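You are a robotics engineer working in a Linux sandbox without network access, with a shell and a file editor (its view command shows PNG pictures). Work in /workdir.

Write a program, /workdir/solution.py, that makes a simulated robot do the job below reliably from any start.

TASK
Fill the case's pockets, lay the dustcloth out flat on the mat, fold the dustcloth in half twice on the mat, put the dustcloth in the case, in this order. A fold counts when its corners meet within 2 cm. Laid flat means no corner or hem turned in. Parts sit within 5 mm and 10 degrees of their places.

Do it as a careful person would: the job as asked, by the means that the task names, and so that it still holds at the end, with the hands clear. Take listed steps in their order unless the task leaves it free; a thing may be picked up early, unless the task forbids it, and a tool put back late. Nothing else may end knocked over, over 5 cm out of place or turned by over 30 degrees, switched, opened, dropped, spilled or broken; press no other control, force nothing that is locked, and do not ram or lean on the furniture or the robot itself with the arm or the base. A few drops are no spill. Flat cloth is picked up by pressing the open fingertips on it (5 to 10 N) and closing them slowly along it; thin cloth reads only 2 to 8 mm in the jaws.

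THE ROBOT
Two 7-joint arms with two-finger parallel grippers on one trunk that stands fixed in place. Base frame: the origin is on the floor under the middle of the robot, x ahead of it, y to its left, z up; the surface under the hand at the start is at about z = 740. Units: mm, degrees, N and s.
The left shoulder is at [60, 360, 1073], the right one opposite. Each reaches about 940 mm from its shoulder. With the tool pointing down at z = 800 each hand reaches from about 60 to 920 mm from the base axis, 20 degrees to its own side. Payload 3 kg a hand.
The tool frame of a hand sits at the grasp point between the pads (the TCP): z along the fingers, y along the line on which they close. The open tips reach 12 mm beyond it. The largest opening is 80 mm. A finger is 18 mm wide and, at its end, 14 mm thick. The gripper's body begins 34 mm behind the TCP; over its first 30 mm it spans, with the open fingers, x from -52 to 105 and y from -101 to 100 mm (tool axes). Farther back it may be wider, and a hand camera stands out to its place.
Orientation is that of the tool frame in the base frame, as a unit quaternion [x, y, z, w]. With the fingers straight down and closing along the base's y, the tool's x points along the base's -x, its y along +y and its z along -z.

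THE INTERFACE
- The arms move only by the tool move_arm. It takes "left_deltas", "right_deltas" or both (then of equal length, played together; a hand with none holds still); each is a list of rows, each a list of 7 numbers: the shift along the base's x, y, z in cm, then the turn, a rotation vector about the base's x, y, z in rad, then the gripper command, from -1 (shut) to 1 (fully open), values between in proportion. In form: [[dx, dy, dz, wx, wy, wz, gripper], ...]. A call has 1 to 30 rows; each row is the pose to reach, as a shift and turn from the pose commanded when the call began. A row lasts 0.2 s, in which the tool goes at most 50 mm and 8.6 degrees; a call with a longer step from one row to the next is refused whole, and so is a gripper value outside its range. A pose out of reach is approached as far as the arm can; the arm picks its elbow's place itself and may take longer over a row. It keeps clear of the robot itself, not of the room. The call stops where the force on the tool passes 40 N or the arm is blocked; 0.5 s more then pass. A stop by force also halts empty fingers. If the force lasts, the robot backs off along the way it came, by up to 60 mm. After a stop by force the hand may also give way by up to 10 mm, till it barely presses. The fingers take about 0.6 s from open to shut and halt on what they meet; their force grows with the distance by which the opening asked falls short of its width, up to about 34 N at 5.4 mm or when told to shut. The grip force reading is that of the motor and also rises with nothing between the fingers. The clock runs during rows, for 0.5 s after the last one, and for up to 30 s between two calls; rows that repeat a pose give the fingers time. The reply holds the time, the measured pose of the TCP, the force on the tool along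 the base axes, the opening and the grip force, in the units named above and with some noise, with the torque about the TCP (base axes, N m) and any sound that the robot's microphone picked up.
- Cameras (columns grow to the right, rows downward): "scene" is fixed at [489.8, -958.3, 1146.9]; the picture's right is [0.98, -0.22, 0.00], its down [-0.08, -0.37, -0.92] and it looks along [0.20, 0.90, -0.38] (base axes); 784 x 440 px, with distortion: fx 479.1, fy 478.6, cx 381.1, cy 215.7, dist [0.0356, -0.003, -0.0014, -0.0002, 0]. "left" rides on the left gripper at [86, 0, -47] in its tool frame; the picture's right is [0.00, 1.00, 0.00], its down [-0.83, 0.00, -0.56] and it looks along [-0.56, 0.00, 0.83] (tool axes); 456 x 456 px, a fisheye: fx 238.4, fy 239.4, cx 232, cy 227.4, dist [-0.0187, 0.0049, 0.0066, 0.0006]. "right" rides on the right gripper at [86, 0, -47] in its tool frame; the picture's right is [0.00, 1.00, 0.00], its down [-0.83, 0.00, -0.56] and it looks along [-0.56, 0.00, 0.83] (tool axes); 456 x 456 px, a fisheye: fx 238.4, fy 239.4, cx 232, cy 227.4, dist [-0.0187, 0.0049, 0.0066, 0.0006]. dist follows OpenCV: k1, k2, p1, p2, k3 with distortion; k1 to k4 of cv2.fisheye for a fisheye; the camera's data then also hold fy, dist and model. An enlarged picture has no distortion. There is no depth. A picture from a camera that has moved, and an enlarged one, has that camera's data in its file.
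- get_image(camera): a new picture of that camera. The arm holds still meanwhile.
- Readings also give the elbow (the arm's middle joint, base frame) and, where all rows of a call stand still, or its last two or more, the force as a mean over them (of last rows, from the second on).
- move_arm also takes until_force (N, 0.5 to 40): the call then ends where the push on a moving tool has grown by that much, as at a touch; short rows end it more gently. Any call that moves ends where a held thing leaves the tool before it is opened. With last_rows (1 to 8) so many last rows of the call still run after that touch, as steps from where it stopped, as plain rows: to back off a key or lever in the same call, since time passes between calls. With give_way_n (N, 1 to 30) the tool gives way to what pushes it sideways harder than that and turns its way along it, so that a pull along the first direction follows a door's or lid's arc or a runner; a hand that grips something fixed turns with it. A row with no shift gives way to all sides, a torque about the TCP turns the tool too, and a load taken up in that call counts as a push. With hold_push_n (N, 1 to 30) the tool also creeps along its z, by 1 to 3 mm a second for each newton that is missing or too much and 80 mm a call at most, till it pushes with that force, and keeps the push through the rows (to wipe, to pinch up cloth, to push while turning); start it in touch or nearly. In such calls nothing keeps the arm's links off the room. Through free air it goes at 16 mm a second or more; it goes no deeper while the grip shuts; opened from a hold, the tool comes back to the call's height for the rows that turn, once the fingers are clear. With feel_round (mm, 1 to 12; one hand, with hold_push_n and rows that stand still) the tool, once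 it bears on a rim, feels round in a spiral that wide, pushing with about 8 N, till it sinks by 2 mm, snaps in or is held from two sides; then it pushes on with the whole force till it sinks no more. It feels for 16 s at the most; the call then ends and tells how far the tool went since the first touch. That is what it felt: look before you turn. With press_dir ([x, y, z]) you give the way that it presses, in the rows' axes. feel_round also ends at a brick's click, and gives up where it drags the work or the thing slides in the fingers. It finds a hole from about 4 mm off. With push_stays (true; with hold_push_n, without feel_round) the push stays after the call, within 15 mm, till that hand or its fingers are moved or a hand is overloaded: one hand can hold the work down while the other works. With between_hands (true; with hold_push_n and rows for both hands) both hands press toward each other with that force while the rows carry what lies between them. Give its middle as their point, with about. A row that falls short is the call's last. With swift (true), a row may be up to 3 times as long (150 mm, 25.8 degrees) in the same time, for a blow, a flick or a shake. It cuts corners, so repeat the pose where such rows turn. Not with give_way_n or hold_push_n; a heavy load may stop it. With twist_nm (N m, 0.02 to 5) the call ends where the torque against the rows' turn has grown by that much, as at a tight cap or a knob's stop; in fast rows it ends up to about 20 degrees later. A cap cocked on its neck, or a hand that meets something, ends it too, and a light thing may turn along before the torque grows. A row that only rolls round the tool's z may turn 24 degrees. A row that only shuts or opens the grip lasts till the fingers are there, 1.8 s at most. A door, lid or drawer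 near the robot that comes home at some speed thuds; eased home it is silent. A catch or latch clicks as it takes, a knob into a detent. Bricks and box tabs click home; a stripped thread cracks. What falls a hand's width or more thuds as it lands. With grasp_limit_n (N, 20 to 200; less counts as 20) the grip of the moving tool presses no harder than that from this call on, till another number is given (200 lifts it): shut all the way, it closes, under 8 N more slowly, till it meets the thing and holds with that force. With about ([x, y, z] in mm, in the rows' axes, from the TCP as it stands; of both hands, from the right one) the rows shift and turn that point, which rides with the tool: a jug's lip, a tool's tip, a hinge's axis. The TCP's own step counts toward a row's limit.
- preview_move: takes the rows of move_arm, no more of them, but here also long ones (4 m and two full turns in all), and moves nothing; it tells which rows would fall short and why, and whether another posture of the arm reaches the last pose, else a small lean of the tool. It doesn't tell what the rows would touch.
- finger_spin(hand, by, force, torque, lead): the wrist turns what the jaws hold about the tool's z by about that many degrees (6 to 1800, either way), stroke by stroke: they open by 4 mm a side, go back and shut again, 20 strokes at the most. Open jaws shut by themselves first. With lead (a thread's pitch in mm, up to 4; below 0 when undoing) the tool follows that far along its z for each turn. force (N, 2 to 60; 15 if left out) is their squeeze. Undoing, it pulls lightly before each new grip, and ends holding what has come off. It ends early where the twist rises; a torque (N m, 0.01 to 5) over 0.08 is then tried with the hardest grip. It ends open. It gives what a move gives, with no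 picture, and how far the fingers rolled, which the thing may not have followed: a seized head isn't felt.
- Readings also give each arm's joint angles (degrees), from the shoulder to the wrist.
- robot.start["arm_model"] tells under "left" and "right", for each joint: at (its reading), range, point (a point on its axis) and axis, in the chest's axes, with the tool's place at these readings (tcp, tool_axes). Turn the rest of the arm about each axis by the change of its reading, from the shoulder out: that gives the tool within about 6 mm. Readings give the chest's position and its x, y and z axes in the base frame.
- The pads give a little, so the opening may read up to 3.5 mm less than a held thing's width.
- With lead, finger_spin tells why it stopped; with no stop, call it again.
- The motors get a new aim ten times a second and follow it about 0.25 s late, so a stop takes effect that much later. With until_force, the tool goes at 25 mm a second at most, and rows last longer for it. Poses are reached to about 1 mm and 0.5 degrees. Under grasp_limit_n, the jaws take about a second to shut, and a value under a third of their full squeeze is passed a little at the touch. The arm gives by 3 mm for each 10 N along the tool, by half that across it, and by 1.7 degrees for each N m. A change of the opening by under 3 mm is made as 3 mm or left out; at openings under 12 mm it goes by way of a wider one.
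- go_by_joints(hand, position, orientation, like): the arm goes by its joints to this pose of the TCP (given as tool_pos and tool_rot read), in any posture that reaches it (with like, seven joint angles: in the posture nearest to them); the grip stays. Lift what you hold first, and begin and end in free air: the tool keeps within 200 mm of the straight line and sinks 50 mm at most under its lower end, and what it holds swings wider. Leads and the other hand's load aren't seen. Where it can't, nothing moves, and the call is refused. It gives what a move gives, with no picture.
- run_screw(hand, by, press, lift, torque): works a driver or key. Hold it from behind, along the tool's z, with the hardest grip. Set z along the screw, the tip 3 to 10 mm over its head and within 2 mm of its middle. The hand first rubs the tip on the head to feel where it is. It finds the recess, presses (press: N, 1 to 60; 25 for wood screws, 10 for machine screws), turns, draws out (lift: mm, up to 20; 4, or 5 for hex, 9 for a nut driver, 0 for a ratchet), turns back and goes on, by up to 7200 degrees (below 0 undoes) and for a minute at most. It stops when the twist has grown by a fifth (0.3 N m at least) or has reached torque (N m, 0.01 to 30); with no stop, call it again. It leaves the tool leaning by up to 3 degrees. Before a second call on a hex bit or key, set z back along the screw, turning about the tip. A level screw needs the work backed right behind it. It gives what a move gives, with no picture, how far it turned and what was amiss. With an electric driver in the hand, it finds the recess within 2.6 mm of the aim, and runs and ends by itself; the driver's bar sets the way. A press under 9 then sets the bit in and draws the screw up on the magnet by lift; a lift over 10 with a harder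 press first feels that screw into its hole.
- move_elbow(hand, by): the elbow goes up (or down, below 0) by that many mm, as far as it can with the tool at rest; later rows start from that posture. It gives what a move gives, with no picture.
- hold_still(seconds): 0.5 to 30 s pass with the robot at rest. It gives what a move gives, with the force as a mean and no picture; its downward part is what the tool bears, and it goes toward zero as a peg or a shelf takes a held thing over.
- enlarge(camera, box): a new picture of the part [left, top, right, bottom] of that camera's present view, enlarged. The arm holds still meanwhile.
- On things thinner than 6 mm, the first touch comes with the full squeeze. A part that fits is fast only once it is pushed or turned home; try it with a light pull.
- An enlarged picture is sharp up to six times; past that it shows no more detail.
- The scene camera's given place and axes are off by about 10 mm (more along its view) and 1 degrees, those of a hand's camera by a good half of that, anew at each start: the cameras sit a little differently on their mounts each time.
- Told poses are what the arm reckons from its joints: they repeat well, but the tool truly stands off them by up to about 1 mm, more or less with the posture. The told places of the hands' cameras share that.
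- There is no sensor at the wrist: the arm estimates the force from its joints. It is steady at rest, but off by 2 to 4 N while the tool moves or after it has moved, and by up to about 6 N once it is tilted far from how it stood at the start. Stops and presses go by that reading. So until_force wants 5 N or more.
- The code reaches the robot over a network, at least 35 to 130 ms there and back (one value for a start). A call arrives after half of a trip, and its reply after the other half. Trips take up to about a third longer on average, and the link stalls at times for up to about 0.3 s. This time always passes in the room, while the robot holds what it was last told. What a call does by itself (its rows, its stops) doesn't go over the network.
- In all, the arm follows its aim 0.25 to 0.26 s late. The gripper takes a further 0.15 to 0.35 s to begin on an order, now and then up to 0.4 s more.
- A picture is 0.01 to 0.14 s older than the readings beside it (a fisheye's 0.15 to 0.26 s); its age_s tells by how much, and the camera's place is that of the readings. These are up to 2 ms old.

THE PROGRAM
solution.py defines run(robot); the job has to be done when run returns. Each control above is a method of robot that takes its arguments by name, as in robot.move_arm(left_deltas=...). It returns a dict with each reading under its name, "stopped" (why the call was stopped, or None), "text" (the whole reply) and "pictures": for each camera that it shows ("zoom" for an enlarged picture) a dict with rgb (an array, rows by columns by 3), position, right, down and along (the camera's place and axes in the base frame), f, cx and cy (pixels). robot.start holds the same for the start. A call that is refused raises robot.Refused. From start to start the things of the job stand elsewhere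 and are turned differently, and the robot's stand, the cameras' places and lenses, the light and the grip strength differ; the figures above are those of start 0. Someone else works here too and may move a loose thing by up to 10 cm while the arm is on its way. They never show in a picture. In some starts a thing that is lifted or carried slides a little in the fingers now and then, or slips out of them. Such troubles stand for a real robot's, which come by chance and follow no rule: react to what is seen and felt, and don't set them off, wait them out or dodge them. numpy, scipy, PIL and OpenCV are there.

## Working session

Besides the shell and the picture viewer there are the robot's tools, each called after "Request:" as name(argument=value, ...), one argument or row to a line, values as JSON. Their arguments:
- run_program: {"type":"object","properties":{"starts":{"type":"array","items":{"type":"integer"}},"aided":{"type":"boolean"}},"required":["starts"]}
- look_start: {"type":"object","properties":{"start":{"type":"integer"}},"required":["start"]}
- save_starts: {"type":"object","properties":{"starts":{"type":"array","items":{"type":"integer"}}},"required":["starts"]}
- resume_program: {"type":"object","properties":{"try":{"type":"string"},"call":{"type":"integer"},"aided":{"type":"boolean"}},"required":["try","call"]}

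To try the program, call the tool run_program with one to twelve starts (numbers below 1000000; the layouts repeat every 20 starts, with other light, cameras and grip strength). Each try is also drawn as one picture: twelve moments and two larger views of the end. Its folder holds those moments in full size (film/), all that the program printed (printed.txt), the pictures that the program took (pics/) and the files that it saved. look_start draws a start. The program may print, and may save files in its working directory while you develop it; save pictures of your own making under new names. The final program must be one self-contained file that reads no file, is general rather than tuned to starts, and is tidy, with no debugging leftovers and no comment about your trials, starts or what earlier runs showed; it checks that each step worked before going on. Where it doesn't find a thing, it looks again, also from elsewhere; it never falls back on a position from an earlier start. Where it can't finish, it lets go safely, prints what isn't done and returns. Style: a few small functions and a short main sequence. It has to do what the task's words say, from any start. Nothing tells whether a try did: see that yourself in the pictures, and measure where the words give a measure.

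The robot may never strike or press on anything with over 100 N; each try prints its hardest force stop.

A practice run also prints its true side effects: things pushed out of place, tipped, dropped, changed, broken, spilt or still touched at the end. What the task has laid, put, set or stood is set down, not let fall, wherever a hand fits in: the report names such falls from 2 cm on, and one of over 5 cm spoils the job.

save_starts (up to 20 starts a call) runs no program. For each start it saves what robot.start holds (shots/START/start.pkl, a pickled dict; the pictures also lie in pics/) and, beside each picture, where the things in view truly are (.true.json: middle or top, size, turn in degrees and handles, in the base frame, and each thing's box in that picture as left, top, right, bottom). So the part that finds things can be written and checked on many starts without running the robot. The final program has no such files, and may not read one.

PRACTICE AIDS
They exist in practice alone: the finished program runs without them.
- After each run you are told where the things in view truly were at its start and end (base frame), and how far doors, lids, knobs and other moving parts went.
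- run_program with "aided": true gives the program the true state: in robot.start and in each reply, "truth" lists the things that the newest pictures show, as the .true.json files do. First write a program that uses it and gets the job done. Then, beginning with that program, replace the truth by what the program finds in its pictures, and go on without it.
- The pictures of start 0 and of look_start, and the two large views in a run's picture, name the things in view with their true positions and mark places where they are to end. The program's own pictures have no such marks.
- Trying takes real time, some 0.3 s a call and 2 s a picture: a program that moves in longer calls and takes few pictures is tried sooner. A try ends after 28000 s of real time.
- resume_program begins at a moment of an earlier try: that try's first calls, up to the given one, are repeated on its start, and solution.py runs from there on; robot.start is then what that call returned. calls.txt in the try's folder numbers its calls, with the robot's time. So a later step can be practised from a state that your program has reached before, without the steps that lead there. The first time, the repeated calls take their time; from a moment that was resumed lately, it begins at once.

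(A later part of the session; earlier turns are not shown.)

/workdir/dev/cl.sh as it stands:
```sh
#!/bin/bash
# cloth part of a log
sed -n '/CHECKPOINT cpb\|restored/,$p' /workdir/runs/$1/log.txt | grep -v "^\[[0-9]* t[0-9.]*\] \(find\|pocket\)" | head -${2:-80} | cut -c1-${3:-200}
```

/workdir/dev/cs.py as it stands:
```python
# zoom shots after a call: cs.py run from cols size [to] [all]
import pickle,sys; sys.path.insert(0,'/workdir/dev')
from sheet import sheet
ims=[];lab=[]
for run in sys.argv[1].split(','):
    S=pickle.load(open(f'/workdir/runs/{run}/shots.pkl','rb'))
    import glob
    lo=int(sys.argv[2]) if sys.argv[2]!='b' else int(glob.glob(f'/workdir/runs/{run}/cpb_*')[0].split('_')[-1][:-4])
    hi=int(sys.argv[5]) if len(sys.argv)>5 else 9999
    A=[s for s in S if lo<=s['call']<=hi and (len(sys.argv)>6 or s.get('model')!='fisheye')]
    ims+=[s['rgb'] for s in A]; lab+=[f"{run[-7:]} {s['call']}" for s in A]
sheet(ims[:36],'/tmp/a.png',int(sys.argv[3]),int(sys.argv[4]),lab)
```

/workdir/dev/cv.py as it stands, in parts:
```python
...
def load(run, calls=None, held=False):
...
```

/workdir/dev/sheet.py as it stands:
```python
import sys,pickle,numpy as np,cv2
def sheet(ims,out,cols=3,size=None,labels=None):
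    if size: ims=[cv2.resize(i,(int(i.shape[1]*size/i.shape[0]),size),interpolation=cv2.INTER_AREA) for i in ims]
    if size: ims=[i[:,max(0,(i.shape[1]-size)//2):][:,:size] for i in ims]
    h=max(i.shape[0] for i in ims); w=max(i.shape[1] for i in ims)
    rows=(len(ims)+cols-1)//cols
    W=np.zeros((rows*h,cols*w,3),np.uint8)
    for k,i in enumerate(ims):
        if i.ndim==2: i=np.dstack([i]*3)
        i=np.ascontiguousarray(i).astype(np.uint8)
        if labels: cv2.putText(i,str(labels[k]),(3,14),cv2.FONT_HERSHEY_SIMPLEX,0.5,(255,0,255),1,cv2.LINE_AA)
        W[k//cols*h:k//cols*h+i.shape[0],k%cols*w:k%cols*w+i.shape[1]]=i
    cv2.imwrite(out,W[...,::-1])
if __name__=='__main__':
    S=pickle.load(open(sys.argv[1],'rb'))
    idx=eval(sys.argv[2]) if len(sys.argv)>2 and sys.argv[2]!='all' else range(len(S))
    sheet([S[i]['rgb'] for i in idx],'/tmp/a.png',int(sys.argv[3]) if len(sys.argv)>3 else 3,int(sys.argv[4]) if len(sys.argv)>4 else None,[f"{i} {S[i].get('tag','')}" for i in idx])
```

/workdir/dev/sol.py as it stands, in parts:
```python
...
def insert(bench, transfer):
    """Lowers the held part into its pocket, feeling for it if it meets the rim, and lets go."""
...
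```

```bash
cd /workdir; for s in 7 3; do echo "=== $s"; dev/cl.sh 111_start$s 200 190 | head -100; done
```

```text
=== 7
[203 t332.3] CHECKPOINT cpb 203
[203 t332.3] elbow left -110.3
[204 t333.6] elbow left -41.7 [-11.  -28.9  14.2 145.2   7.5  63.3  -1.9]
[209 t341.5] cloth [733.  293.5 743. ] 25 ([[634, 301, 741], [721, 218, 742], [778, 198, 741], [763, 420, 742]], 0.25, [120, 177, 176, 60, 206, 223])
[209 t341.5] flat? 290.8 [878.9 310.9 743. ] -47.0 261.0
[210 t343.9] grasp ('left', array([771., 392.,  69.,   0.]))
[213 t353.0] touch False 2.1
[215 t363.9] shut 9 ('left', 2.2)
[223 t382.5] cloth [683.7 153.6 743. ] 37 ([[683, 63, 743], [779, -5, 743], [641, 106, 760], [610, 311, 741]], 0.35, [118, 62, 259, 178, 358, 208])
[223 t382.5] tail [776.3  -4.7 -65.8 341.1   1. ] [ 596.    81.  -150.7  249.8    0.7]
[225 t389.8] grasp ('left', array([764.,  24., 114.,   0.]))
[228 t396.8] touch False 3.6
[230 t407.0] shut 9 ('left', 2.4)
[238 t424.4] cloth [690.  148.7 743. ] 49 ([[681, 70, 744], [652, 292, 782], [626, 138, 743], [745, -22, 743]], 0.47, [227, 87, 112, 161, 330, 199])
[238 t424.4] tail [742.  -22.  -71.4 348.5   1. ] [ 579.    71.4 -157.8  264.1    0.2]
[240 t431.5] grasp ('left', array([732.,   7., 109.,   0.]))
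[243 t438.1] touch False 3.9
[245 t450.1] shut 9 ('left', 1.9)
[253 t467.4] cloth [667.1 127.  743. ] 38 ([[580, 76, 743], [716, -57, 744], [706, 11, 753], [666, 293, 783]], 0.37, [190, 142, 237, 69, 356, 286])
[253 t467.4] tail [703.5 -58.  -83.  379.3   0.8] [ 608.5    2.5 -157.4  323.1    0.1]
[253 t467.4] grasp ('right', array([700., -27., -83.,   0.]))
[256 t476.4] touch False 4.1
[258 t482.8] shut 9 ('right', 3.0)
[261 t492.3] stretch 348.9 398.4 1.9 3.0
[271 t509.1] cloth [646.6 -52.3 743. ] 53 ([[799, 5, 743], [646, -245, 744], [736, -125, 743], [542, 127, 741]], 0.52, [293, 144, 284, 150, 386, 318])
[271 t509.1] flat? 223.2 [567.3 -34.8 743. ] 61.7 26.0
[271 t509.1] hem [537.  122.1] [ 732.4 -126.8] 0.3 316.5 0 True
[271 t509.1] hem [537.  122.1] [ 623.7 -219.2] 0.2 352.2 1 True
[271 t509.1] hem [796.    4.5] [ 581.1 -257.3] 1.0 338.7 1 True
[271 t509.1] grasp ('left', array([764.,  13.,  56.,  12.])) ('right', array([ 600., -233., -128.,    0.]))
[274 t520.1] touch False 3.9 4.8
[276 t530.8] shut 9 ('left', 1.9) ('right', 3.0)
[279 t538.6] stretch 302.0 323.9 1.9 3.0
[286 t552.7] cloth [740.7 -53.9 743. ] 82 ([[850, 133, 743], [886, -189, 745], [658, -243, 747], [593, 95, 743]], 0.8, [324, 422, 260, 234, 408, 344])
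[286 t552.7] flat? 55.9 [721.6 -60.4 743. ] 7.0 -14.7
[286 t552.7] hem [845.8 141.9] [ 889.  -154.3] 0.5 299.3 1 True
[286 t552.7] hem [845.8 141.9] [ 869.5 -224.3] 0.6 366.9 2 True
[286 t552.7] hem [591.   94.6] [ 655.4 -244.7] 1.0 345.4 2 True
[286 t552.7] grasp ('left', array([623.,  88.,  98.,   0.])) ('right', array([ 684., -229.,  -81.,    0.]))
[289 t561.5] touch False 3.8 4.0
[291 t571.9] shut 9 ('left', 2.1) ('right', 2.4)
[294 t579.1] stretch 323.3 335.4 2.1 2.2
[301 t593.9] cloth [630.7 -27.3 743. ] 72 ([[737, 152, 744], [735, -200, 746], [524, -201, 654], [530, 146, 651]], 0.72, [352, 422, 227, 230, 413, 347])
[301 t593.9] slide [ 733.5  151.5  731.9 -203. ] [ 871.5  145.   871.5 -205. ]
[303 t600.7] press [ 0.2 -1.5  5.6] [-1.6 -1.8  4.5]
[304 t605.1] slid [-5.2 -0.2  8.9] [-6.2 -0.8  7.1]
[310 t611.2] cloth [707.1 -30.4 743. ] 103 ([[860, 145, 743], [859, -202, 747], [565, -205, 744], [561, 144, 743]], 0.99, [347, 458, 299, 294, 457, 349])
[310 t611.2] flat? 5.2 [707.5 -30.6 743. ] 0.4 5.0
[310 t611.2] slide [ 852.8  145.3  855.1 -204.7] [ 871.5  145.   871.5 -205. ]
[312 t618.5] press [-0.3 -1.9  6.5] [-0.6  0.9  2.1]
[313 t619.9] slid [-5.5 -2.8  9.1] [-6.7  0.3  7.7]
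[319 t626.0] cloth [719.8 -30.5 743. ] 101 ([[875, 143, 743], [872, -201, 746], [579, -205, 744], [577, 145, 743]], 0.98, [344, 457, 298, 293, 455, 350])
[319 t626.0] flat? 5.1 [720.2 -30.8 743. ] -0.1 -9.1
[320 t628.2] CHECKPOINT cpflat 320
[320 t628.2] slide [ 574.1  144.5  573.4 -205.5] [ 521.  115.  521. -235.]
[322 t634.3] press [ 0.1 -0.5  4.1] [ 1.4 -2.4  3.3]
[323 t636.8] slid [5.5 1.5 9.5] [5.5 1.6 5.7]
[329 t642.5] cloth [674.5 -52.2 743. ] 101 ([[822, 127, 743], [823, -221, 747], [539, -230, 741], [526, 115, 741]], 0.99, [348, 456, 296, 284, 448, 345])
[329 t642.5] at edge? 6.7 [674.7 -53.  743. ] 1.6 [667.5 -60.    0. ]
[333 t653.5] touch False 3.9 4.1
[335 t664.3] shut 9 ('left', 2.2) ('right', 2.2)
[338 t671.4] span 279.5 2.2 2.2
[344 t687.8] CHECKPOINT cpstrip 344
[344 t687.8] elbow right -74.5
[345 t689.0] elbow right -23.0 [  -2.9   47.3   13.6   84.7   11.1   38.5 -181.2]
[350 t693.7] cloth [658.6 -17.1 743. ] 51 ([[806, 69, 743], [799, 71, 743], [514, 68, 728], [510, 67, 737]], 0.5, [7, 292, 296, 285, 289, 10])
[350 t693.7] strip 803.0 [  71. -105.] [  71. -108.]
[355 t709.9] hooked 3.2 2.6
[359 t723.3] CHECKPOINT cppacket 359
[359 t723.3] elbow right -81.4
[360 t724.9] elbow right -17.1 [ 11.3  50.7   8.9  72.   -1.9  61.1 -72.1]
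[365 t730.1] cloth [732.9 -19.6 743. ] 27 ([[797, 66, 744], [794, 66, 743], [804, 59, 758], [819, 61, 747]], 0.27, [3, 17, 23, 19, 26, 19])
[365 t730.1] packet 9.3 [734.  -19.4 743. ] -2.9 (184.2007293701172, 160.17913818359375)
[369 t746.2] shut 22 ('right', 2.9)
[375 t768.8] elbow left -69.0
[376 t770.1] elbow left -36.8 [ -16.   -17.2   22.3  143.9    7.9   52.4 -119.4]
[381 t773.4] cloth [ 668.9 -427.8  743. ] 26 ([[587, -362, 745], [605, -360, 745], [616, -369, 755], [583, -359, 752]], 0.25, [18, 31, 9, 17, 23, 35])
[381 t773.4] packet 13.3 [ 668.8 -427.5  743. ] -83.3 (186.97836303710938, 162.71255493164062)
[381 t773.4] in bay [  3.  -22.2]
real 863 cpu 49
=== 3
[189 t318.1] CHECKPOINT cpb 189
[189 t318.1] elbow left -103.5
[190 t319.6] elbow left -15.7 [ -1.5 -28.    5.4 145.3   2.9  62.6   2. ]
[195 t327.3] cloth [708.4 358.3 743. ] 25 ([[609, 356, 741], [687, 277, 742], [727, 260, 741], [761, 471, 742]], 0.24, [111, 152, 191, 43, 208, 214])
[195 t327.3] flat? 288.6 [839.1 307.8 743. ] 32.6 313.0
[196 t329.8] grasp ('left', array([624., 318.,  13.,   0.]))
[199 t336.3] touch True 1.3
[201 t341.9] shut 0 ('left', 0.0)
[203 t345.7] touch True 1.7
[205 t351.7] shut 0 ('left', 0.0)
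[207 t355.5] touch True 1.4
[209 t363.0] shut 0 ('left', 0.0)
[209 t363.0] mishap the cloth would not be pinched
[218 t375.4] cloth [705.3 354.4 743. ] 25 ([[625, 311, 741], [686, 276, 742], [727, 261, 741], [761, 471, 742]], 0.24, [70, 114, 210, 44, 209, 213])
[218 t375.4] flat? 298.6 [610.1 464.2 743. ] 74.7 311.0
[219 t377.6] grasp ('left', array([724., 294., -87.,   0.]))
[223 t392.3] touch False 2.8
[225 t400.1] shut 9 ('left', 2.2)
[234 t422.2] cloth [670.6 108.8 743. ] 46 ([[686, -83, 743], [628, 84, 756], [656, 352, 755], [652, 73, 743]], 0.43, [177, 436, 160, 269, 29, 279])
[234 t422.2] tail [684.  -82.  -84.  402.7   1. ] [755.    6.  -21.8 325.7   0.6]
[234 t422.2] grasp ('right', array([681., -51., -84.,   0.]))
[237 t431.1] touch False 3.2
[239 t439.1] shut 9 ('right', 2.2)
[242 t448.6] stretch 372.3 422.4 2.2 2.2
[252 t465.1] cloth [631.5 -12.  743. ] 51 ([[565, -263, 751], [756, 11, 743], [571, 206, 749], [712, -46, 743]], 0.51, [334, 469, 262, 269, 72, 289])
[252 t465.1] flat? 224.5 [560.8 -30.5 743. ] -41.4 45.7
[252 t465.1] hem [763.9  19.7] [ 568.1 -263.1] 1.0 344.0 1 True
[252 t465.1] grasp ('left', array([733.,  31.,  50.,   0.])) ('right', array([ 577., -234., -107.,    0.]))
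[255 t475.3] touch False 3.9
[257 t485.5] shut 9 ('left', 2.2)
[258 t487.8] touch True 1.8
[260 t497.8] shut 0 ('right', 2.4)
[263 t505.6] stretch 306.8 317.8 2.2 2.4
[270 t519.5] cloth [733.6 -11.1 743. ] 82 ([[893, -194, 759], [854, 115, 745], [610, 172, 744], [642, -159, 759]], 0.81, [312, 463, 253, 251, 347, 333])
[270 t519.5] flat? 41.9 [743.7 -11.8 743. ] -2.8 11.0
[270 t519.5] hem [610.4 171. ] [ 618.3 -155.3] 1.0 326.4 2 True
[270 t519.5] hem [610.4 171. ] [ 651.7 -181. ] 1.0 354.4 2 True
[270 t519.5] hem [863.2 129.8] [ 893.6 -200. ] 0.4 331.2 1 True
[270 t519.5] grasp ('left', array([640., 157.,  85.,   0.])) ('right', array([ 679., -163.,  -76.,    0.]))
[273 t528.8] touch False 3.7 3.6
   [stop] 274 stopped in row 8 (left hand): the held thing left the tool; the comman [-1.4, 0.6, 0.9] [-0.2, 0.6, 2.0]
   [stop] 275 stopped in row 8 (left hand): the held thing left the tool; the comman [0.1, 0.2, 0.5] [1.6, 0.6, 3.0]
[277 t543.4] shut 9 ('left', 2.2) ('right', 1.1)
[280 t551.7] stretch 321.1 335.1 2.2 1.1
   [elbow] 283 [57.2, 407.1, 1396.0] [34.0, -18.1, -26.9, 144.2, -10.3, 52.2, -105.1]
   [elbow] 284 [57.2, 407.1, 1396.0] [34.0, -18.1, -26.9, 144.2, -10.3, 52.2, -105.0]
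[287 t567.2] cloth [621.4 -57.6 743. ] 63 ([[706, -243, 749], [722, 101, 743], [526, 126, 643], [508, -196, 641]], 0.66, [344, 424, 230, 221, 380, 323])
[287 t567.2] slide [ 720.   101.   704.3 -244.7] [ 871.5  145.   871.5 -205. ]
[289 t573.9] press [-1.7 -0.1  5.9] [-0.8  1.2  4.5]
   [stop] 290 stopped in row 6 (right hand): the force on the tool passed its limit  [0.0, -0.5, 0.1] [-0.1, 3.3, 1.1] [726.9, 63.5, 758.0] [317.9, 204.1, 1199.0] [34.1, 52.9, -11.0, 94.9, -
[290 t575.6] mishap stopped in row 6 (right hand): the force on the tool passed its limit at 40 N (the readings are from after the stop); the commanded pose is now the measured one
   [elbow] 292 [57.1, 407.2, 1396.1] [33.9, -18.1, -26.9, 144.3, -9.9, 52.2, -106.0]
   [elbow] 293 [57.8, 406.1, 1395.9] [33.9, -18.0, -26.9, 144.2, -9.9, 52.2, -106.0]
   [elbow] 294 [57.8, 406.1, 1395.9] [33.9, -18.0, -26.9, 144.2, -9.9, 52.2, -106.0]
   [elbow] 295 [57.8, 406.1, 1395.9] [33.8, -17.8, -26.7, 144.0, -10.1, 52.7, -105.5]
   [elbow] 296 [59.1, 406.2, 1395.9] [33.8, -17.8, -26.7, 144.0, -10.0, 52.7, -105.5]
[299 t594.7] cloth [626.5 -48.1 743. ] 68 ([[706, -242, 748], [728, 101, 742], [527, 141, 667], [508, -184, 643]], 0.71, [344, 430, 232, 218, 373, 326])
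[299 t594.7] flat? 110.0 [672.9 -54.1 743. ] -0.4 36.0
[299 t594.7] hem [527.4 130.8] [ 530.1 -219.6] 0.2 350.4 0 True
[299 t594.7] hem [729.  113.9] [ 705.5 -242. ] 1.0 356.7 2 True
[299 t594.7] grasp ('left', array([698., 104.,  88.,   0.])) ('right', array([ 676., -228.,  -95.,    0.]))
[302 t604.7] touch False 3.9 3.3
[304 t615.1] shut 9 ('left', 2.0) ('right', 2.2)
[307 t622.1] stretch 333.8 338.5 2.0 2.2
   [text] 310 ['the left f..the left forearm leant on something, up to 8 N']
   [elbow] 310 [63.0, 432.1, 1391.9] [46.2, -20.3, -38.8, 143.6, -15.5, 53.7, -101.6]
   [text] 311 ['the left f..the left forearm leant on something, up to 7 N']
   [elbow] 311 [63.0, 432.1, 1391.9] [46.2, -20.3, -38.8, 143.6, -15.5, 53.7, -101.5]
[314 t636.9] cloth [626.8 -23.9 743. ] 68 ([[528, -208, 654], [513, 127, 646], [714, 164, 743], [734, -187, 743]], 0.71, [335, 425, 225, 226, 396, 352])
[314 t636.9] slide [ 710.8  163.   733.  -186. ] [ 871.5  145.   871.5 -205. ]
[314 t636.9] elbow left 71.9
   [elbow] 315 [59.0, 406.1, 1396.0] [34.1, -17.8, -27.0, 143.8, -9.8, 52.7, -105.8]
[315 t639.0] elbow left 45.6 [  34.1  -17.8  -27.   143.8   -9.8   52.7 -105.8]
[317 t645.0] press [-3.5  0.6  5.1] [-2.2  2.1  5.1]
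[318 t650.0] slid [-5.6  0.8  6.4] [-4.1  2.4  8.9]
[324 t655.9] cloth [720.  -31.8 743. ] 101 ([[570, -206, 743], [591, 135, 750], [876, 142, 743], [836, -185, 743]], 0.98, [342, 463, 267, 285, 403, 329])
[324 t655.9] flat? 16.6 [720.3 -32.2 743. ] -1.5 -7.0
[324 t655.9] hem [874.  140.1] [ 864.8 -178.2] 1.0 318.4 1 True
[324 t655.9] hem [874.  140.1] [ 835.9 -212.9] 1.0 355.1 1 True
[324 t655.9] hem [581.8 134.9] [ 570.2 -205.1] 1.0 340.2 2 True
[324 t655.9] grasp ('left', array([612., 122.,  87.,   0.])) ('right', array([ 602., -195.,  -92.,    0.]))
[327 t665.8] touch False 3.7 3.1
[329 t672.8] shut 9 ('left', 2.0) ('right', 2.0)
[332 t680.0] stretch 318.1 320.7 2.0 2.0
   [elbow] 335 [58.9, 417.1, 1395.0] [38.9, -19.1, -31.7, 144.2, -12.4, 52.6, -103.8]
   [elbow] 336 [58.9, 417.1, 1395.0] [38.9, -19.0, -31.7, 144.2, -12.4, 52.6, -103.8]
[339 t694.7] cloth [633.7 -22.3 743. ] 73 ([[534, -194, 657], [519, 139, 668], [739, 157, 743], [736, -196, 743]], 0.75, [334, 415, 220, 233, 406, 353])
[339 t694.7] slide [ 735.9  156.   734.8 -195.2] [ 871.5  145.   871.5 -205. ]
[341 t701.6] press [-1.3 -0.9  4. ] [-2.1  2.1  6.5]
[342 t706.0] slid [-5.3  0.5  5.5] [-3.6  0.2  5.5]
   [elbow] 344 [57.8, 408.8, 1395.9] [35.1, -18.2, -27.8, 144.1, -10.8, 52.6, -105.0]
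   [elbow] 345 [58.1, 408.0, 1396.2] [35.1, -18.1, -27.8, 144.0, -10.8, 52.6, -105.0]
[348 t712.2] cloth [719.3 -31.6 743. ] 101 ([[573, -205, 743], [590, 132, 750], [868, 146, 744], [838, -183, 743]], 0.97, [338, 459, 266, 278, 401, 330])
[348 t712.2] flat? 17.5 [719.7 -31.9 743. ] -0.6 -9.0
[348 t712.2] hem [865.6 145.1] [ 867.  -172.6] 1.0 317.7 2 True
[348 t712.2] hem [865.6 145.1] [ 838.2 -210.1] 1.0 356.2 2 True
[348 t712.2] hem [589.3 144. ] [ 573.6 -204.9] 1.0 349.2 2 True
[348 t712.2] grasp ('left', array([620., 132.,  89.,   0.])) ('right', array([ 605., -195.,  -91.,    0.]))
[351 t721.9] touch False 3.6 3.3
   [stop] 352 stopped in row 8 (left hand): the held thing left the tool; the comman [-1.0, -1.3, 2.1] [-0.4, 1.0, 3.5]
```

```bash
cd /workdir && python3 dev/cs.py 111_start7,111_start3 b 7 280 && sed -i 's/ims\[:36\]/ims[:49]/' dev/cs.py && python3 dev/cs.py 111_start7,111_start3 b 7 280
```

```text
(no output)
```

View /tmp/a.png

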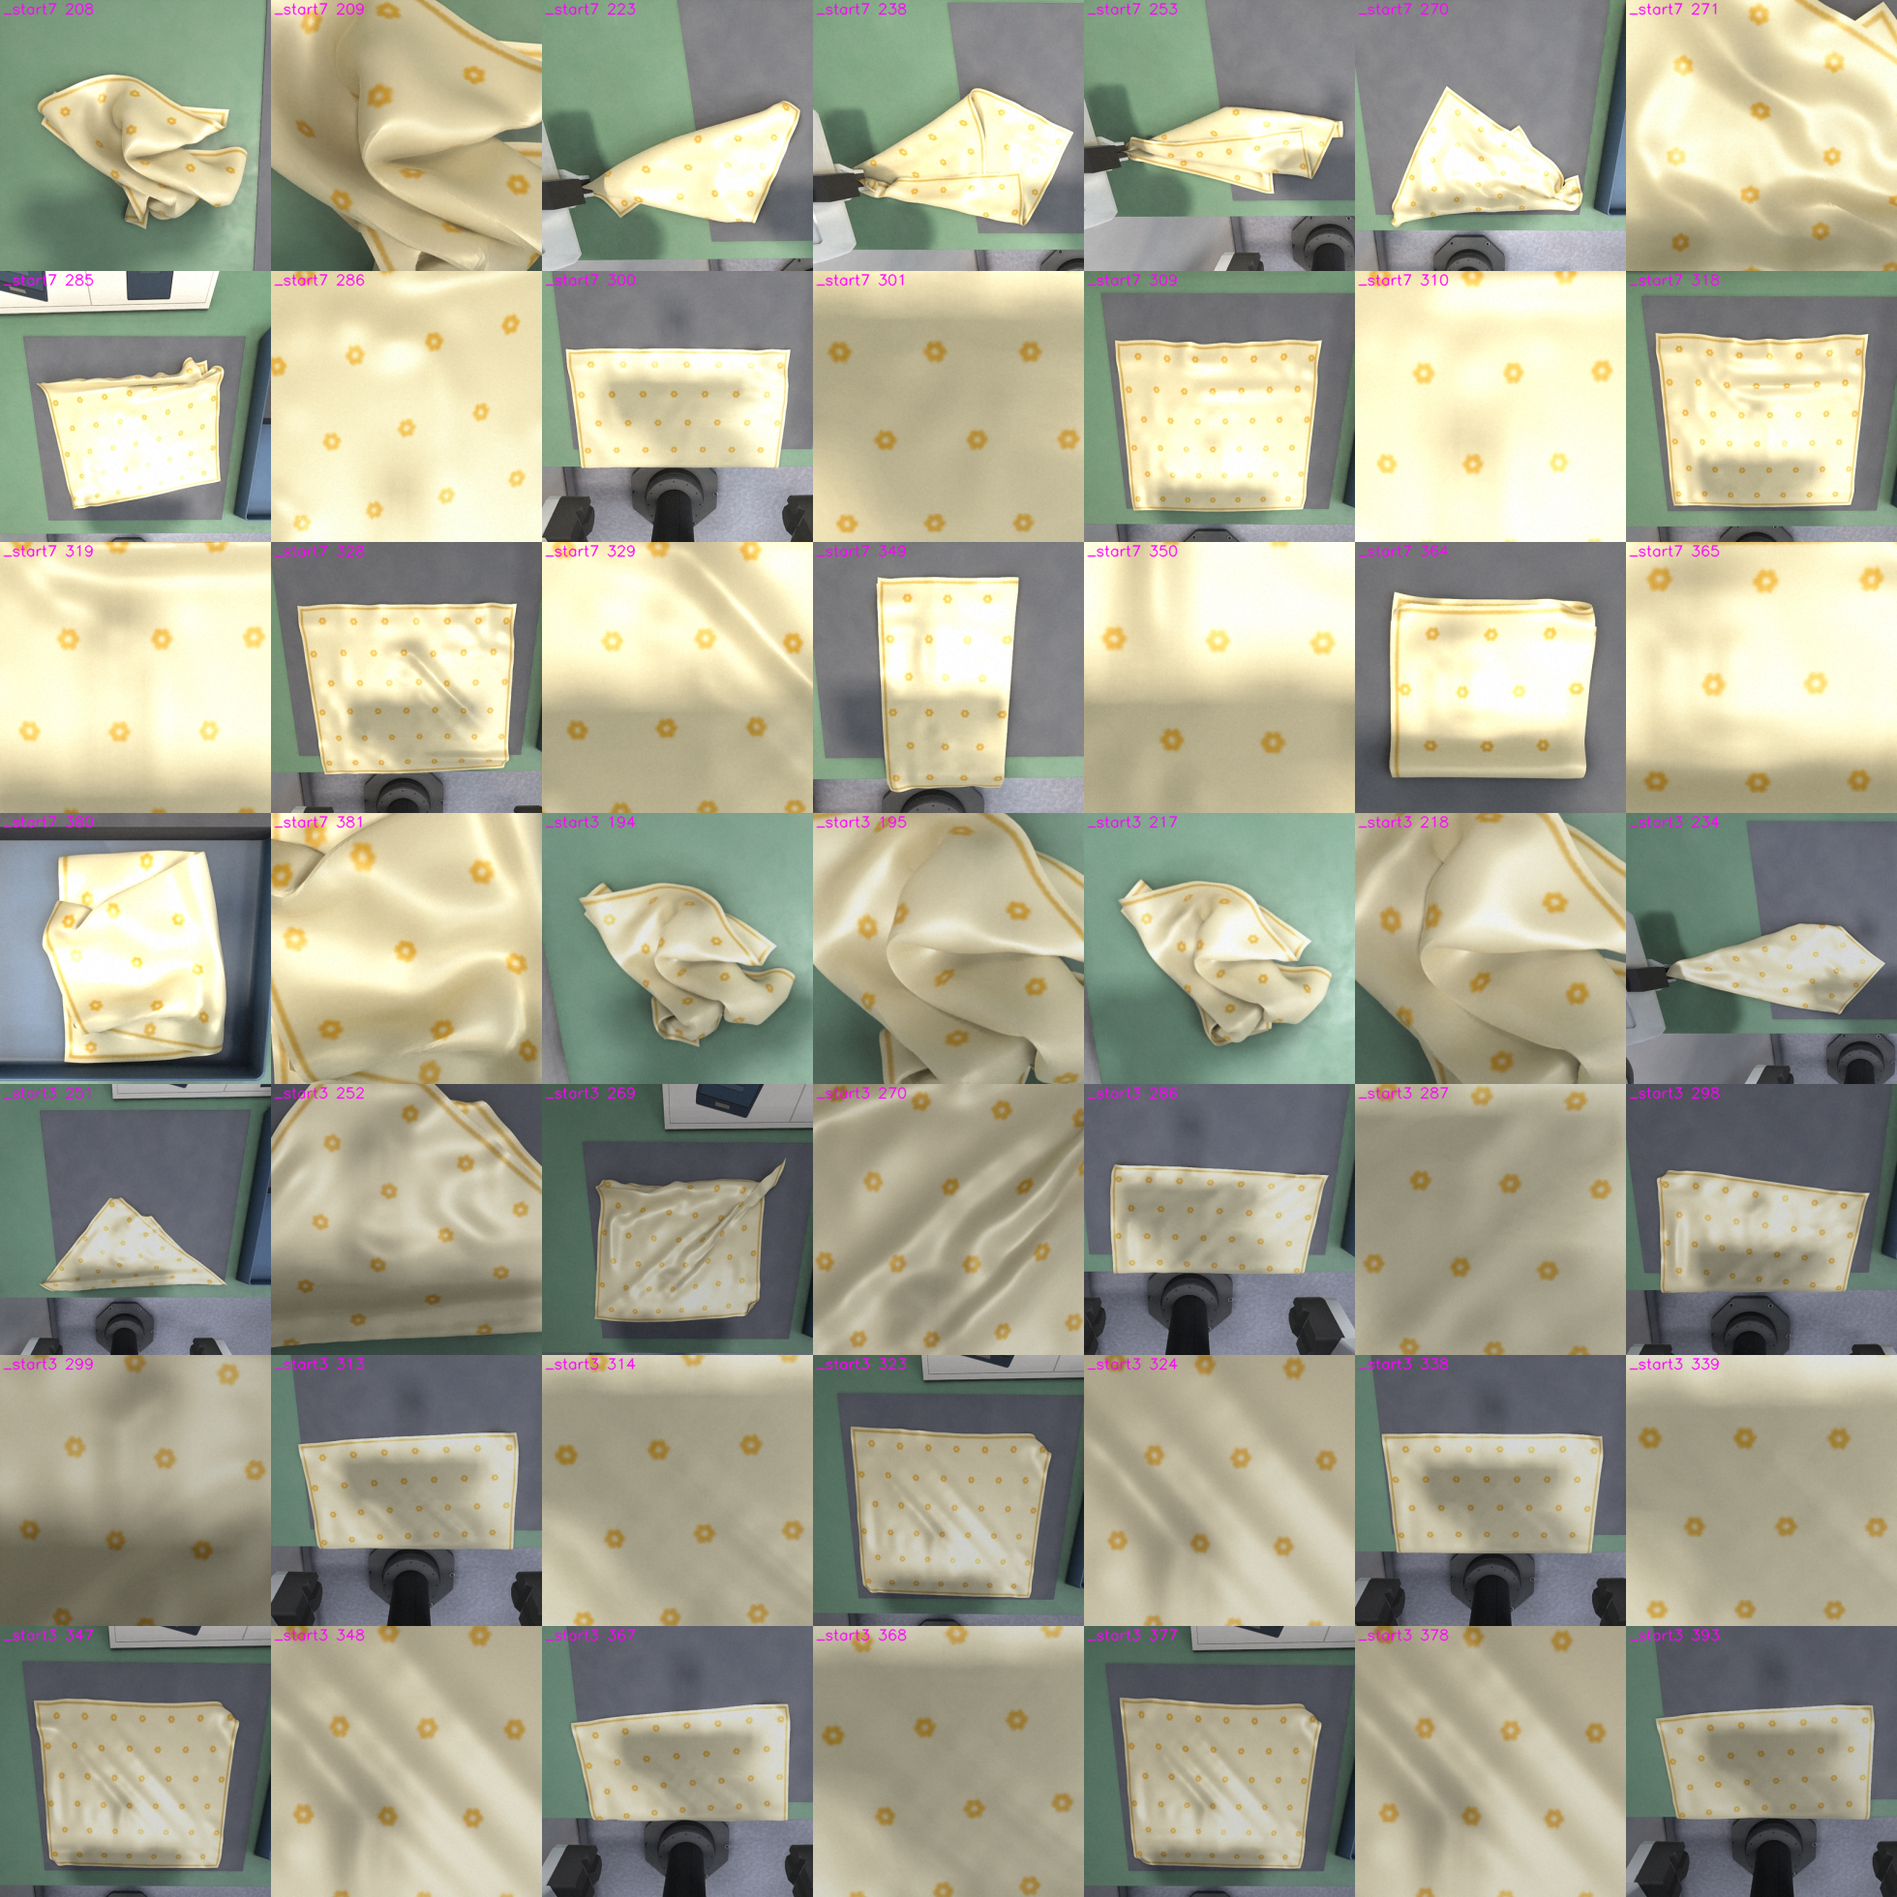

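```bash
cd /workdir && dev/cl.sh 111_start11 400 170 | grep -v "elbow\] \|flat?\|^\[[0-9]* t[0-9.]*\] elbow" | sed 's/ ((\?\[\[.*\]\], / /; s/array//g' | cut -c1-130 | head -120
```

```text
[239 t430.1] CHECKPOINT cpb 239
[244 t437.8] cloth [814.7 405.2 743. ] 24 0.24, [119, 168, 165, 52, 197, 212])
[245 t440.0] grasp ('left', ([805., 336., -89.,   0.]))
[249 t454.4] touch False 2.0
[251 t462.1] shut 9 ('left', 2.2)
[260 t484.5] cloth [669.3 206.4 743. ] 46 0.44, [182, 434, 133, 264, 52, 303])
[260 t484.5] tail [692.3  15.  -84.9 404.7   0.7] [ 561.   136.6 -163.9  303.     0.1]
[260 t484.5] grasp ('right', ([690.,  46., -85.,   0.]))
[263 t492.9] touch False 3.3
[265 t503.2] shut 9 ('right', 2.4)
[268 t512.5] stretch 374.1 423.8 2.2 2.4
[279 t531.3] cloth [642.3  92.8 743. ] 53 0.53, [340, 462, 282, 289, 57, 295])
[279 t531.3] hem [787.  102.1] [ 573.7 -160.7] 1.0 338.4 1 True
[279 t531.3] grasp ('left', ([757., 115.,  47.,   0.])) ('right', ([ 585., -132., -112.,    0.]))
[282 t541.4] touch False 3.4
[284 t551.5] shut 9 ('left', 2.2)
[285 t553.8] touch True 1.9
[287 t560.9] shut 0 ('right', 2.7)
[290 t568.5] stretch 299.9 310.2 2.2 2.7
[297 t583.1] cloth [725.1  85.4 743. ] 87 0.85, [341, 459, 259, 267, 408, 349])
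[297 t583.1] hem [592.1 262. ] [609.3 -85.5] 1.0 347.9 2 True
[297 t583.1] hem [862. 247.] [ 872.  -104.5] 0.6 351.7 1 False
[297 t583.1] grasp ('left', ([623., 250.,  89.,   0.])) ('right', ([639., -71., -83.,   0.]))
[300 t592.6] touch False 3.6 3.6
[302 t603.1] shut 9 ('left', 2.2) ('right', 2.4)
[305 t610.2] stretch 322.0 333.4 2.2 2.4
[312 t624.9] cloth [632.1  63.1 743. ] 71 0.74, [349, 423, 222, 228, 401, 342])
[312 t624.9] slide [ 737.   231.   730.2 -121.8] [ 874.5  244.   874.5 -106. ]
[315 t632.6] press [-4.1 -0.1  5. ] [-1.2 -1.9  1.2]
[316 t637.2] slid [-5.5 -1.1  6. ] [-4.6 -1.7  4.5]
[322 t643.0] cloth [719.2  70.6 743. ] 101 0.98, [345, 462, 294, 295, 448, 348])
[322 t643.0] slide [857.8 251.9 874.1 -97.7] [ 874.5  244.   874.5 -106. ]
[324 t649.6] press [-2.1 -0.1  3.4] [ 0.3 -2.1  2.4]
[325 t650.9] slid [-5.7  1.8  5.8] [-1.1  2.7  4.3]
[331 t657.3] cloth [725.6  69.9 743. ] 101 0.99, [343, 458, 293, 294, 452, 352])
[332 t659.1] CHECKPOINT cpflat 332
[332 t659.1] slide [ 579.2  243.9  580.6 -106.1] [ 523.  234.  523. -116.]
[334 t665.0] press [-2.4 -0.6  3.5] [ 0.2 -1.4  2.6]
[335 t667.4] slid [0.4 1.6 4.9] [ 4.3 -1.   5.4]
[341 t673.6] cloth [679.8  62.9 743. ] 99 0.96, [349, 454, 257, 287, 429, 347])
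[341 t673.6] at edge? 17.8 [678.3  61.5 743. ] 0.3 [669.5  59.    0. ]
[341 t673.6] mishap the cloth would not slide flat
[351 t688.5] cloth [679.9  62.8 743. ] 99 0.96, [349, 454, 257, 287, 429, 347])
[351 t688.5] hem [537.7 234.9] [ 554.  -121.3] 0.9 356.6 2 True
[351 t688.5] hem [822.7 231.9] [ 825.4 -118.5] 1.0 350.4 2 True
[351 t688.5] grasp ('left', ([568., 222.,  87.,   0.])) ('right', ([ 582., -105.,  -80.,    0.]))
[354 t697.9] touch False 3.6 3.4
   [stop] 355 stopped in row 7 (right hand): the held thing left the tool; the comma [-1.3, -1.0, 1.8] [-2.1, -0.1, 2.7]
[357 t705.7] shut 9 ('left', 2.1) ('right', 0.0)
[359 t709.0] touch False 3.6
[361 t725.2] shut 9 ('right', 2.4)
[364 t732.4] stretch 327.1 331.5 2.1 2.4
[371 t746.7] cloth [622.1  59.  743. ] 65 0.68, [351, 425, 206, 225, 380, 334])
[371 t746.7] slide [ 731.   215.   695.2 -135.8] [ 874.5  244.   874.5 -106. ]
[374 t754.5] press [-4.6  0.8  5.6] [-1.1  0.5  2.4]
[375 t759.8] slid [-5.5 -1.7  6.8] [-4.  -2.4  3.2]
[381 t765.7] cloth [717.2  70.3 743. ] 100 0.98, [343, 461, 293, 296, 448, 350])
[381 t765.7] hem [857.9 244. ] [879.1 -99.9] 1.0 344.5 1 False
[381 t765.7] hem [565.2 240. ] [ 584.3 -109.3] 1.0 349.9 2 True
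[381 t765.7] grasp ('left', ([597., 230.,  92.,   0.])) ('right', ([614., -95., -84.,   0.]))
[384 t774.6] touch False 3.5 3.5
[386 t781.5] shut 9 ('left', 2.1) ('right', 2.1)
[389 t788.6] stretch 327.2 331.3 2.1 2.1
[396 t803.2] cloth [633.1  65.5 743. ] 72 0.72, [352, 418, 222, 225, 409, 344])
[396 t803.2] slide [ 732.8  239.2  735.  -114. ] [ 874.5  244.   874.5 -106. ]
[399 t811.0] press [-2.4  1.6  4.2] [ 2.  -1.   1.2]
[400 t815.4] slid [-4.8 -0.1  5.2] [-5.6 -1.1  5.7]
[406 t821.2] cloth [718.1  68.6 743. ] 102 1.0, [349, 461, 293, 295, 453, 350])
[406 t821.2] slide [ 857.6  248.8  872.  -100.9] [ 874.5  244.   874.5 -106. ]
[408 t827.9] press [-3.3 -0.8  3.6] [ 0.3 -1.6  2.5]
[409 t829.2] slid [-5.3  0.4  6.1] [-1.8  2.8  3.8]
[415 t835.0] cloth [725.1  68.9 743. ] 102 0.99, [346, 454, 293, 295, 458, 351])
[416 t836.8] CHECKPOINT cpflat 416
[416 t836.8] slide [ 579.2  244.1  578.9 -105.9] [ 523.  234.  523. -116.]
[418 t842.7] press [-3.6  0.2  6.5] [ 0.1 -0.4  3.6]
[419 t845.0] slid [ 1.5 -0.8  5.8] [ 3.9 -0.1  5.5]
[425 t850.6] cloth [682.4  58.7 743. ] 98 0.96, [352, 449, 293, 287, 455, 341])
[425 t850.6] at edge? 21.1 [679.4  60.4 743. ] 0.4 [669.5  59.    0. ]
[425 t850.6] mishap the cloth would not slide flat
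[434 t863.8] cloth [682.5  58.7 743. ] 98 0.96, [352, 449, 293, 287, 455, 341])
[434 t863.8] hem [819.8 235.3] [ 825.2 -118.3] 1.0 353.6 2 True
[434 t863.8] hem [538.8 227.1] [ 534.1 -112.9] 0.8 340.0 2 True
[434 t863.8] grasp ('left', ([789., 223.,  92.,   0.])) ('right', ([ 794., -107.,  -70.,   12.]))
[437 t872.4] touch False 3.4 3.2
[439 t882.7] shut 9 ('left', 2.4) ('right', 1.7)
[442 t890.2] stretch 336.6 353.5 2.4 0.0
[442 t890.2] mishap the cloth slipped as it was stretched
[451 t907.5] cloth [746.8 122.1 743. ] 28 0.27, [206, 30, 21, 208, 195, 48])
[452 t911.5] grasp ('left', ([747., 222., 115.,   0.]))
[455 t918.5] touch False 3.4
[457 t924.2] shut 9 ('left', 10.8)
[465 t941.5] cloth [654.  275.3 743. ] 37 0.35, [80, 201, 267, 147, 199, 84])
[465 t941.5] tail [ 572.6  119.4 -125.9  314.6    0.9] [728.  202.1 -20.2 224.4   0.8]
[467 t948.4] grasp ('left', ([ 591.,  145., -126.,    0.]))
[471 t958.9] touch False 3.6
[473 t965.4] shut 9 ('left', 2.4)
[482 t985.9] cloth [656.5 187.9 743. ] 44 0.42, [333, 445, 247, 115, 128, 220])
[482 t985.9] tail [657.4  -1.  -83.6 420.3   1. ] [ 570.2   71.8 -157.3  361.3    0.5]
[482 t985.9] grasp ('right', ([654.,  30., -84.,   0.]))
[485 t994.6] touch False 3.5
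[487 t1004.9] shut 9 ('right', 2.1)
[490 t1014.6] stretch 390.5 446.3 2.2 2.1
[501 t1033.9] cloth [635.3  42.8 743. ] 38 0.38, [302, 467, 217, 268, 92, 286])
[501 t1033.9] hem [597.2 289.8] [756.   34.9] 0.7 300.3 1 True
[502 t1038.2] grasp ('left', ([725.,  37.,  -3.,   0.]))
[505 t1045.0] touch False 3.5
[507 t1055.3] shut 9 ('left', 2.1)
[515 t1073.9] cloth [666.7 213.1 743. ] 54 0.51, [327, 106, 108, 225, 429, 205])
[515 t1073.9] tail [655.8  15.2 -90.4 403.7   0.9] [ 566.8   94.2 -158.7  340.4    0. ]
[515 t1073.9] grasp ('right', ([656.,  46., -90.,   0.]))
[518 t1082.5] touch False 3.3
[520 t1092.8] shut 9 ('right', 2.1)
[523 t1102.8] stretch 373.3 438.8 2.0 2.1
[533 t1121.5] cloth [649.9  92.  743. ] 50 0.49, [332, 74, 228, 275, 431, 285])
[533 t1121.5] hem [586.9 318.3] [773.7  36.1] 0.8 338.4 1 True
[533 t1121.5] hem [774.  112.4] [ 571.  -106.6] 0.8 298.6 1 True
[533 t1121.5] grasp ('left', ([597., 289., 109.,   0.])) ('right', ([741.,  35., -68., -15.]))
[536 t1130.6] touch False 3.2
[538 t1138.3] shut 9 ('right', 2.0)
[539 t1140.4] touch True -0.1
```

```bash
cd /workdir && cat runs/111_start6/log.txt | grep -v "elbow" | cut -c1-210 | head -90; python3 - <<'EOF'
import pickle,sys; sys.path.insert(0,'/workdir/dev')
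from sheet import sheet
S=[s for s in pickle.load(open('runs/111_start11/shots.pkl','rb')) if s['call']>190 and s.get('model')!='fisheye']
A=[s for i,s in enumerate(S) if i==0 or S[i-1]['call']!=s['call']-1]
sheet([s['rgb'] for s in A][:35],'/tmp/a.png',7,280,[str(s['call']) for s in A])
EOF
```

```text
[37 t35.6] mounts [-7.5  1.3  6.1  2.3  1.7 -1.5] [ 3.8  0.9 -2.5 -1.6 -3.   6.5]
[41 t48.5] table [745. -50. 742.] 529.0 525.0
[42 t50.1] CHECKPOINT cpa 42
[47 t62.4] find thread lock bottle 6 1.5 [ 871.9 -151.7  742. ] -125.0 True
[47 t62.4] find grease pot 70 1.4 [ 590.7 -172.5  742. ] 135.0 True
[47 t62.4] find bit box 14 0.4 [ 778.6 -149.7  742. ] 175.4 True
[47 t62.4] find wax stick 6 0.3 [815.7  -6.2 742. ] 125.0 True
[47 t62.4] find tape roll 4 0.4 [691.9  76.5 742. ] -149.9 True
[47 t62.4] find short screwdriver 4 0.7 [712.3 -86.4 756.3] 141.3 False
[47 t62.4] plan thread lock bottle True right [ 871.9 -151.7  788.    -5.    20.    -0.    80. ] [ 887.8 -393.   818.   -14.    20.    -0.    80. ]
[50 t69.6] find thread lock bottle 6 0.0 [ 869.7 -150.5  742. ] 174.4 True
[50 t69.6] take thread lock bottle [ 869.7 -150.5  742. ] [871.0, -150.0, 782.0] [ 869.7 -150.5  788.    -5.6   20.    -0.    80. ]
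[54 t75.9] gripped 24.6 26.0 [ 0.1 -0.1 -0.4] [ 0.2  0.4 -0.5]
[57 t79.5] pocket thread lock bottle 3 0.0 [ 893.2 -398.8  786. ] 2.6 expected [ 887.8 -393.   786. ]
[61 t85.0] insert thread lock bottle depth 12.6 aimed 14.0 [0.3 0.7 1.4] [ 0.2 -0.5  1.2] [ 893.3 -399.   817.6  -14.    20.2    0.4    0. ]
[65 t90.3] find thread lock bottle 3 0.0 [ 892.7 -399.1  772. ] 153.8 True
[65 t90.3] seated? thread lock bottle [-0.5 -0.3  0. ] ([895.0, -399.0, 812.0], 0)
[68 t94.9] find grease pot 80 1.5 [ 590.7 -172.6  742. ] 155.0 True
[68 t94.9] find bit box 11 0.4 [ 778.4 -149.4  742. ] 175.9 True
[68 t94.9] find wax stick 6 0.4 [815.9  -6.4 742. ] 135.0 True
[68 t94.9] find tape roll 8 0.3 [691.9  76.5 742. ] -145.0 True
[68 t94.9] find short screwdriver 4 0.6 [712.1 -86.4 756.3] 131.2 False
[68 t94.9] plan grease pot True right [ 590.7 -172.6  775.     5.    20.    -0.    38. ] [ 886.  -325.9  805.   -29.    20.    -0.    38. ]
[71 t102.3] find grease pot 15 0.0 [ 592.7 -171.   742. ] -135.0 True
[71 t102.3] take grease pot [ 592.7 -171.   742. ] [594.0, -171.0, 763.0] [ 592.7 -171.   775.    -0.    20.    -0.    38. ]
[75 t110.0] gripped 44.1 45.8 [ 0.1 -0.6  0.3] [ 0.5  0.6 -1.2]
   [stop] 76 stopped in row 7 (right hand): the held thing left the tool; the comma [-1.3, -1.8, 0.2] [-0.3, 0.5, -1.2]
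[76 t111.8] mishap stopped in row 7 (right hand): the held thing left the tool; the commanded pose is now the measured one
[80 t117.8] find grease pot 80 1.0 [ 670.1 -235.4  742. ] -95.0 True
[80 t117.8] find bit box 11 0.4 [ 778.4 -149.5  742. ] 175.3 True
[80 t117.8] find wax stick 6 0.3 [815.6  -6.1 742. ] 145.0 True
[80 t117.8] find tape roll 10 0.4 [691.7  76.7 742. ] -145.0 True
[80 t117.8] find short screwdriver 3 0.8 [711.3 -86.5 756.3] 123.7 False
[80 t117.8] plan grease pot True right [ 670.1 -235.4  775.   -65.    20.     0.    67.8] [ 886.  -325.9  805.   -29.    20.     0.    67.8]
[83 t126.1] find grease pot 15 0.0 [ 670.7 -233.6  742. ] 115.0 True
[83 t126.1] take grease pot [ 670.7 -233.6  742. ] [673.0, -234.0, 763.0] [ 670.7 -233.6  775.   -50.    20.    -0.    67.8]
[87 t133.8] gripped 44.1 45.8 [-0.3  0.1  0. ] [1.5 2.7 1.9]
[90 t137.1] pocket grease pot 3 0.2 [ 886.8 -325.8  772. ] 5.0 expected [ 886.  -325.9  786. ]
[94 t142.4] insert grease pot depth 10.6 aimed 14.0 [ 0.1 -0.3  3.4] [ 0.6 -1.2  2.8] [ 886.6 -325.6  805.   -29.    19.8   -0.     0. ]
[98 t148.0] find grease pot 4 0.0 [ 886.8 -327.   772. ] 165.0 True
[98 t148.0] seated? grease pot [ 0.  -1.2  0. ] ([889.0, -327.0, 793.0], 0)
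[102 t153.8] find bit box 11 0.4 [ 778.4 -149.6  742. ] 175.1 True
[102 t153.8] find wax stick 6 0.4 [815.6  -6.4 742. ] 125.0 True
[102 t153.8] find tape roll 5 0.4 [691.7  76.5 742. ] -145.0 True
[102 t153.8] find short screwdriver 4 0.8 [710.6 -86.9 756.3] 97.1 False
[102 t153.8] plan bit box True right [ 778.4 -149.6  767.    -4.9   20.    -0.    57.8] [ 814.6 -483.5  797.     1.    20.    -0.    57.8]
[105 t158.0] find bit box 3 0.1 [ 777.1 -149.5  742. ] 176.1 True
[105 t158.0] take bit box [ 777.1 -149.5  742. ] [779.0, -149.0, 756.0] [ 777.1 -149.5  767.    -3.9   20.    -0.    57.8]
[109 t164.7] gripped 69.6 70.0 [-0.   0.2 -0.1] [ 1.4  0.2 -1. ]
[112 t169.2] pocket bit box 3 0.2 [ 812.4 -482.7  786. ] 0.1 expected [ 814.6 -483.5  786. ]
[117 t175.3] insert bit box depth 8.5 aimed 8.8 [0.2 0.5 0.3] [ 0.   0.3 -1.7] [ 812.4 -482.7  802.1    0.2   20.    -0.3    0. ]
[121 t180.8] find bit box 3 0.1 [ 812.1 -482.8  772. ] 179.7 True
[121 t180.8] seated? bit box [-0.3 -0.1  0. ] ([814.0, -482.0, 786.0], 0)
[124 t185.3] find wax stick 6 0.4 [815.7  -6.2 742. ] 125.0 True
[124 t185.3] find tape roll 4 0.4 [691.8  76.7 742. ] -165.0 True
[124 t185.3] find short screwdriver 3 0.7 [712.8 -85.4 756.3] 141.3 False
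[124 t185.3] plan wax stick True right [815.7  -6.2 792.    5.   20.   -0.   80. ] [ 812.3 -405.2  822.   -29.9   20.    -0.    80. ]
[127 t188.9] find wax stick 6 0.1 [814.4  -7.8 742. ] 155.0 True
[127 t188.9] take wax stick [814.4  -7.8 742. ] [816.0, -7.0, 773.0] [814.4  -7.8 792.    5.   20.   -0.   80. ]
[131 t194.4] gripped 19.7 21.0 [0.9 0.1 0.5] [-1.9 -0.2  0.5]
[134 t199.0] pocket wax stick 3 6.3 [ 805.6 -387.   786. ] 0.0 expected [ 812.3 -405.2  786. ]
[140 t207.8] pocket wax stick 3 0.2 [ 812.1 -455.5  786. ] 5.0 expected [ 813.5 -455.1  786. ]
[142 t211.6] mishap a pose was out of reach
   [stop] 143 stopped in row 9 (right hand): the held thing left the tool; the comma [-0.3, -1.0, 2.4] [-0.4, 0.3, -1.6]
   [text] 143 ['heard: thu..heard: thud']
[147 t219.6] find wax stick 6 0.8 [ 818.5 -236.6  752.5] 71.6 False
[147 t219.6] find tape roll 6 0.4 [691.8  76.5 742. ] -145.0 True
[147 t219.6] find short screwdriver 3 0.7 [711.9 -86.4 756.3] 120.3 False
[147 t219.6] plan tape roll True right [691.8  76.5 765.   20.   20.   -0.   43. ] [ 804.6 -383.4  795.   -39.    20.    -0.    43. ]
[150 t224.8] find tape roll 3 0.1 [691.2  75.6 742. ] -119.8 True
[150 t224.8] take tape roll [691.2  75.6 742. ] [693.0, 76.0, 754.0] [691.2  75.6 765.   15.2  20.   -0.   43. ]
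[154 t232.9] gripped 51.9 53.8 [-0.1  0.2  0.8] [ 0.7 -1.  -1.6]
[157 t237.7] pocket tape roll 3 5.7 [ 805.8 -382.5  786. ] 5.0 expected [ 804.6 -383.4  786. ]
[163 t248.0] pocket tape roll 3 0.0 [ 804.  -310.6  786. ] 3.9 expected [ 804.2 -311.9  786. ]
[167 t253.2] insert tape roll depth 8.4 aimed 7.9 [-0.   0.7 -0.5] [ 0.6 -0.7 -1.2] [ 804.  -310.6  801.9  -43.2   20.1    0.     0. ]
[171 t258.5] find tape roll 3 0.2 [ 803.  -310.7  772. ] -100.1 True
[171 t258.5] seated? tape roll [-1.  -0.1  0. ] ([805.0, -310.0, 784.0], 0)
[174 t263.4] find wax stick 10 0.9 [ 818.8 -236.7  752.5] 90.0 False
[174 t263.4] find short screwdriver 3 0.6 [711.6 -86.6 756.3] 129.8 False
[174 t263.4] plan short screwdriver True right [666.2 -25.6 762.  -53.3  50.   -0.   65.8] [ 884.5 -461.1  827.  -123.   -40.     0.    65.8]
[177 t270.4] pocket short screwdriver 3 0.0 [ 886.2 -456.5  786. ] 4.3 expected [ 887.7 -456.3  786. ]
[180 t274.9] find short screwdriver 3 0.6 [710.9 -86.3 756.3] 126.9 False
[180 t274.9] take short screwdriver [710.9 -86.3 756.3] [686.0, -51.0, 756.0] [665.4 -25.3 762.  -53.3  35.    0.   65.8]
[185 t283.9] gripped 31.9 33.0 [-0.3 -0.1 -0.1] [-0.2 -0.5 -0.8]
[189 t292.9] insert short screwdriver depth 34.4 aimed 35.0 [0.2 0.3 0.6] [ 5.  -0.4  0.1] [ 883.6 -461.4  827.2 -117.5  -55.     0.1    0. ]
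[193 t301.9] find short screwdriver 3 0.5 [ 885.3 -455.8  751. ] 171.9 True
[193 t301.9] seated? short screwdriver [-0.8  0.7  0. ] ([887.0, -455.0, 794.0], 0)
[196 t306.6] find wax stick 10 0.9 [ 818.7 -236.9  752.5] 71.6 False
[199 t312.9] find wax stick 10 0.8 [ 818.7 -236.6  752.5] 90.0 False
[202 t319.5] find wax stick 10 1.1 [ 818.9 -237.4  752.5] 56.3 False
```

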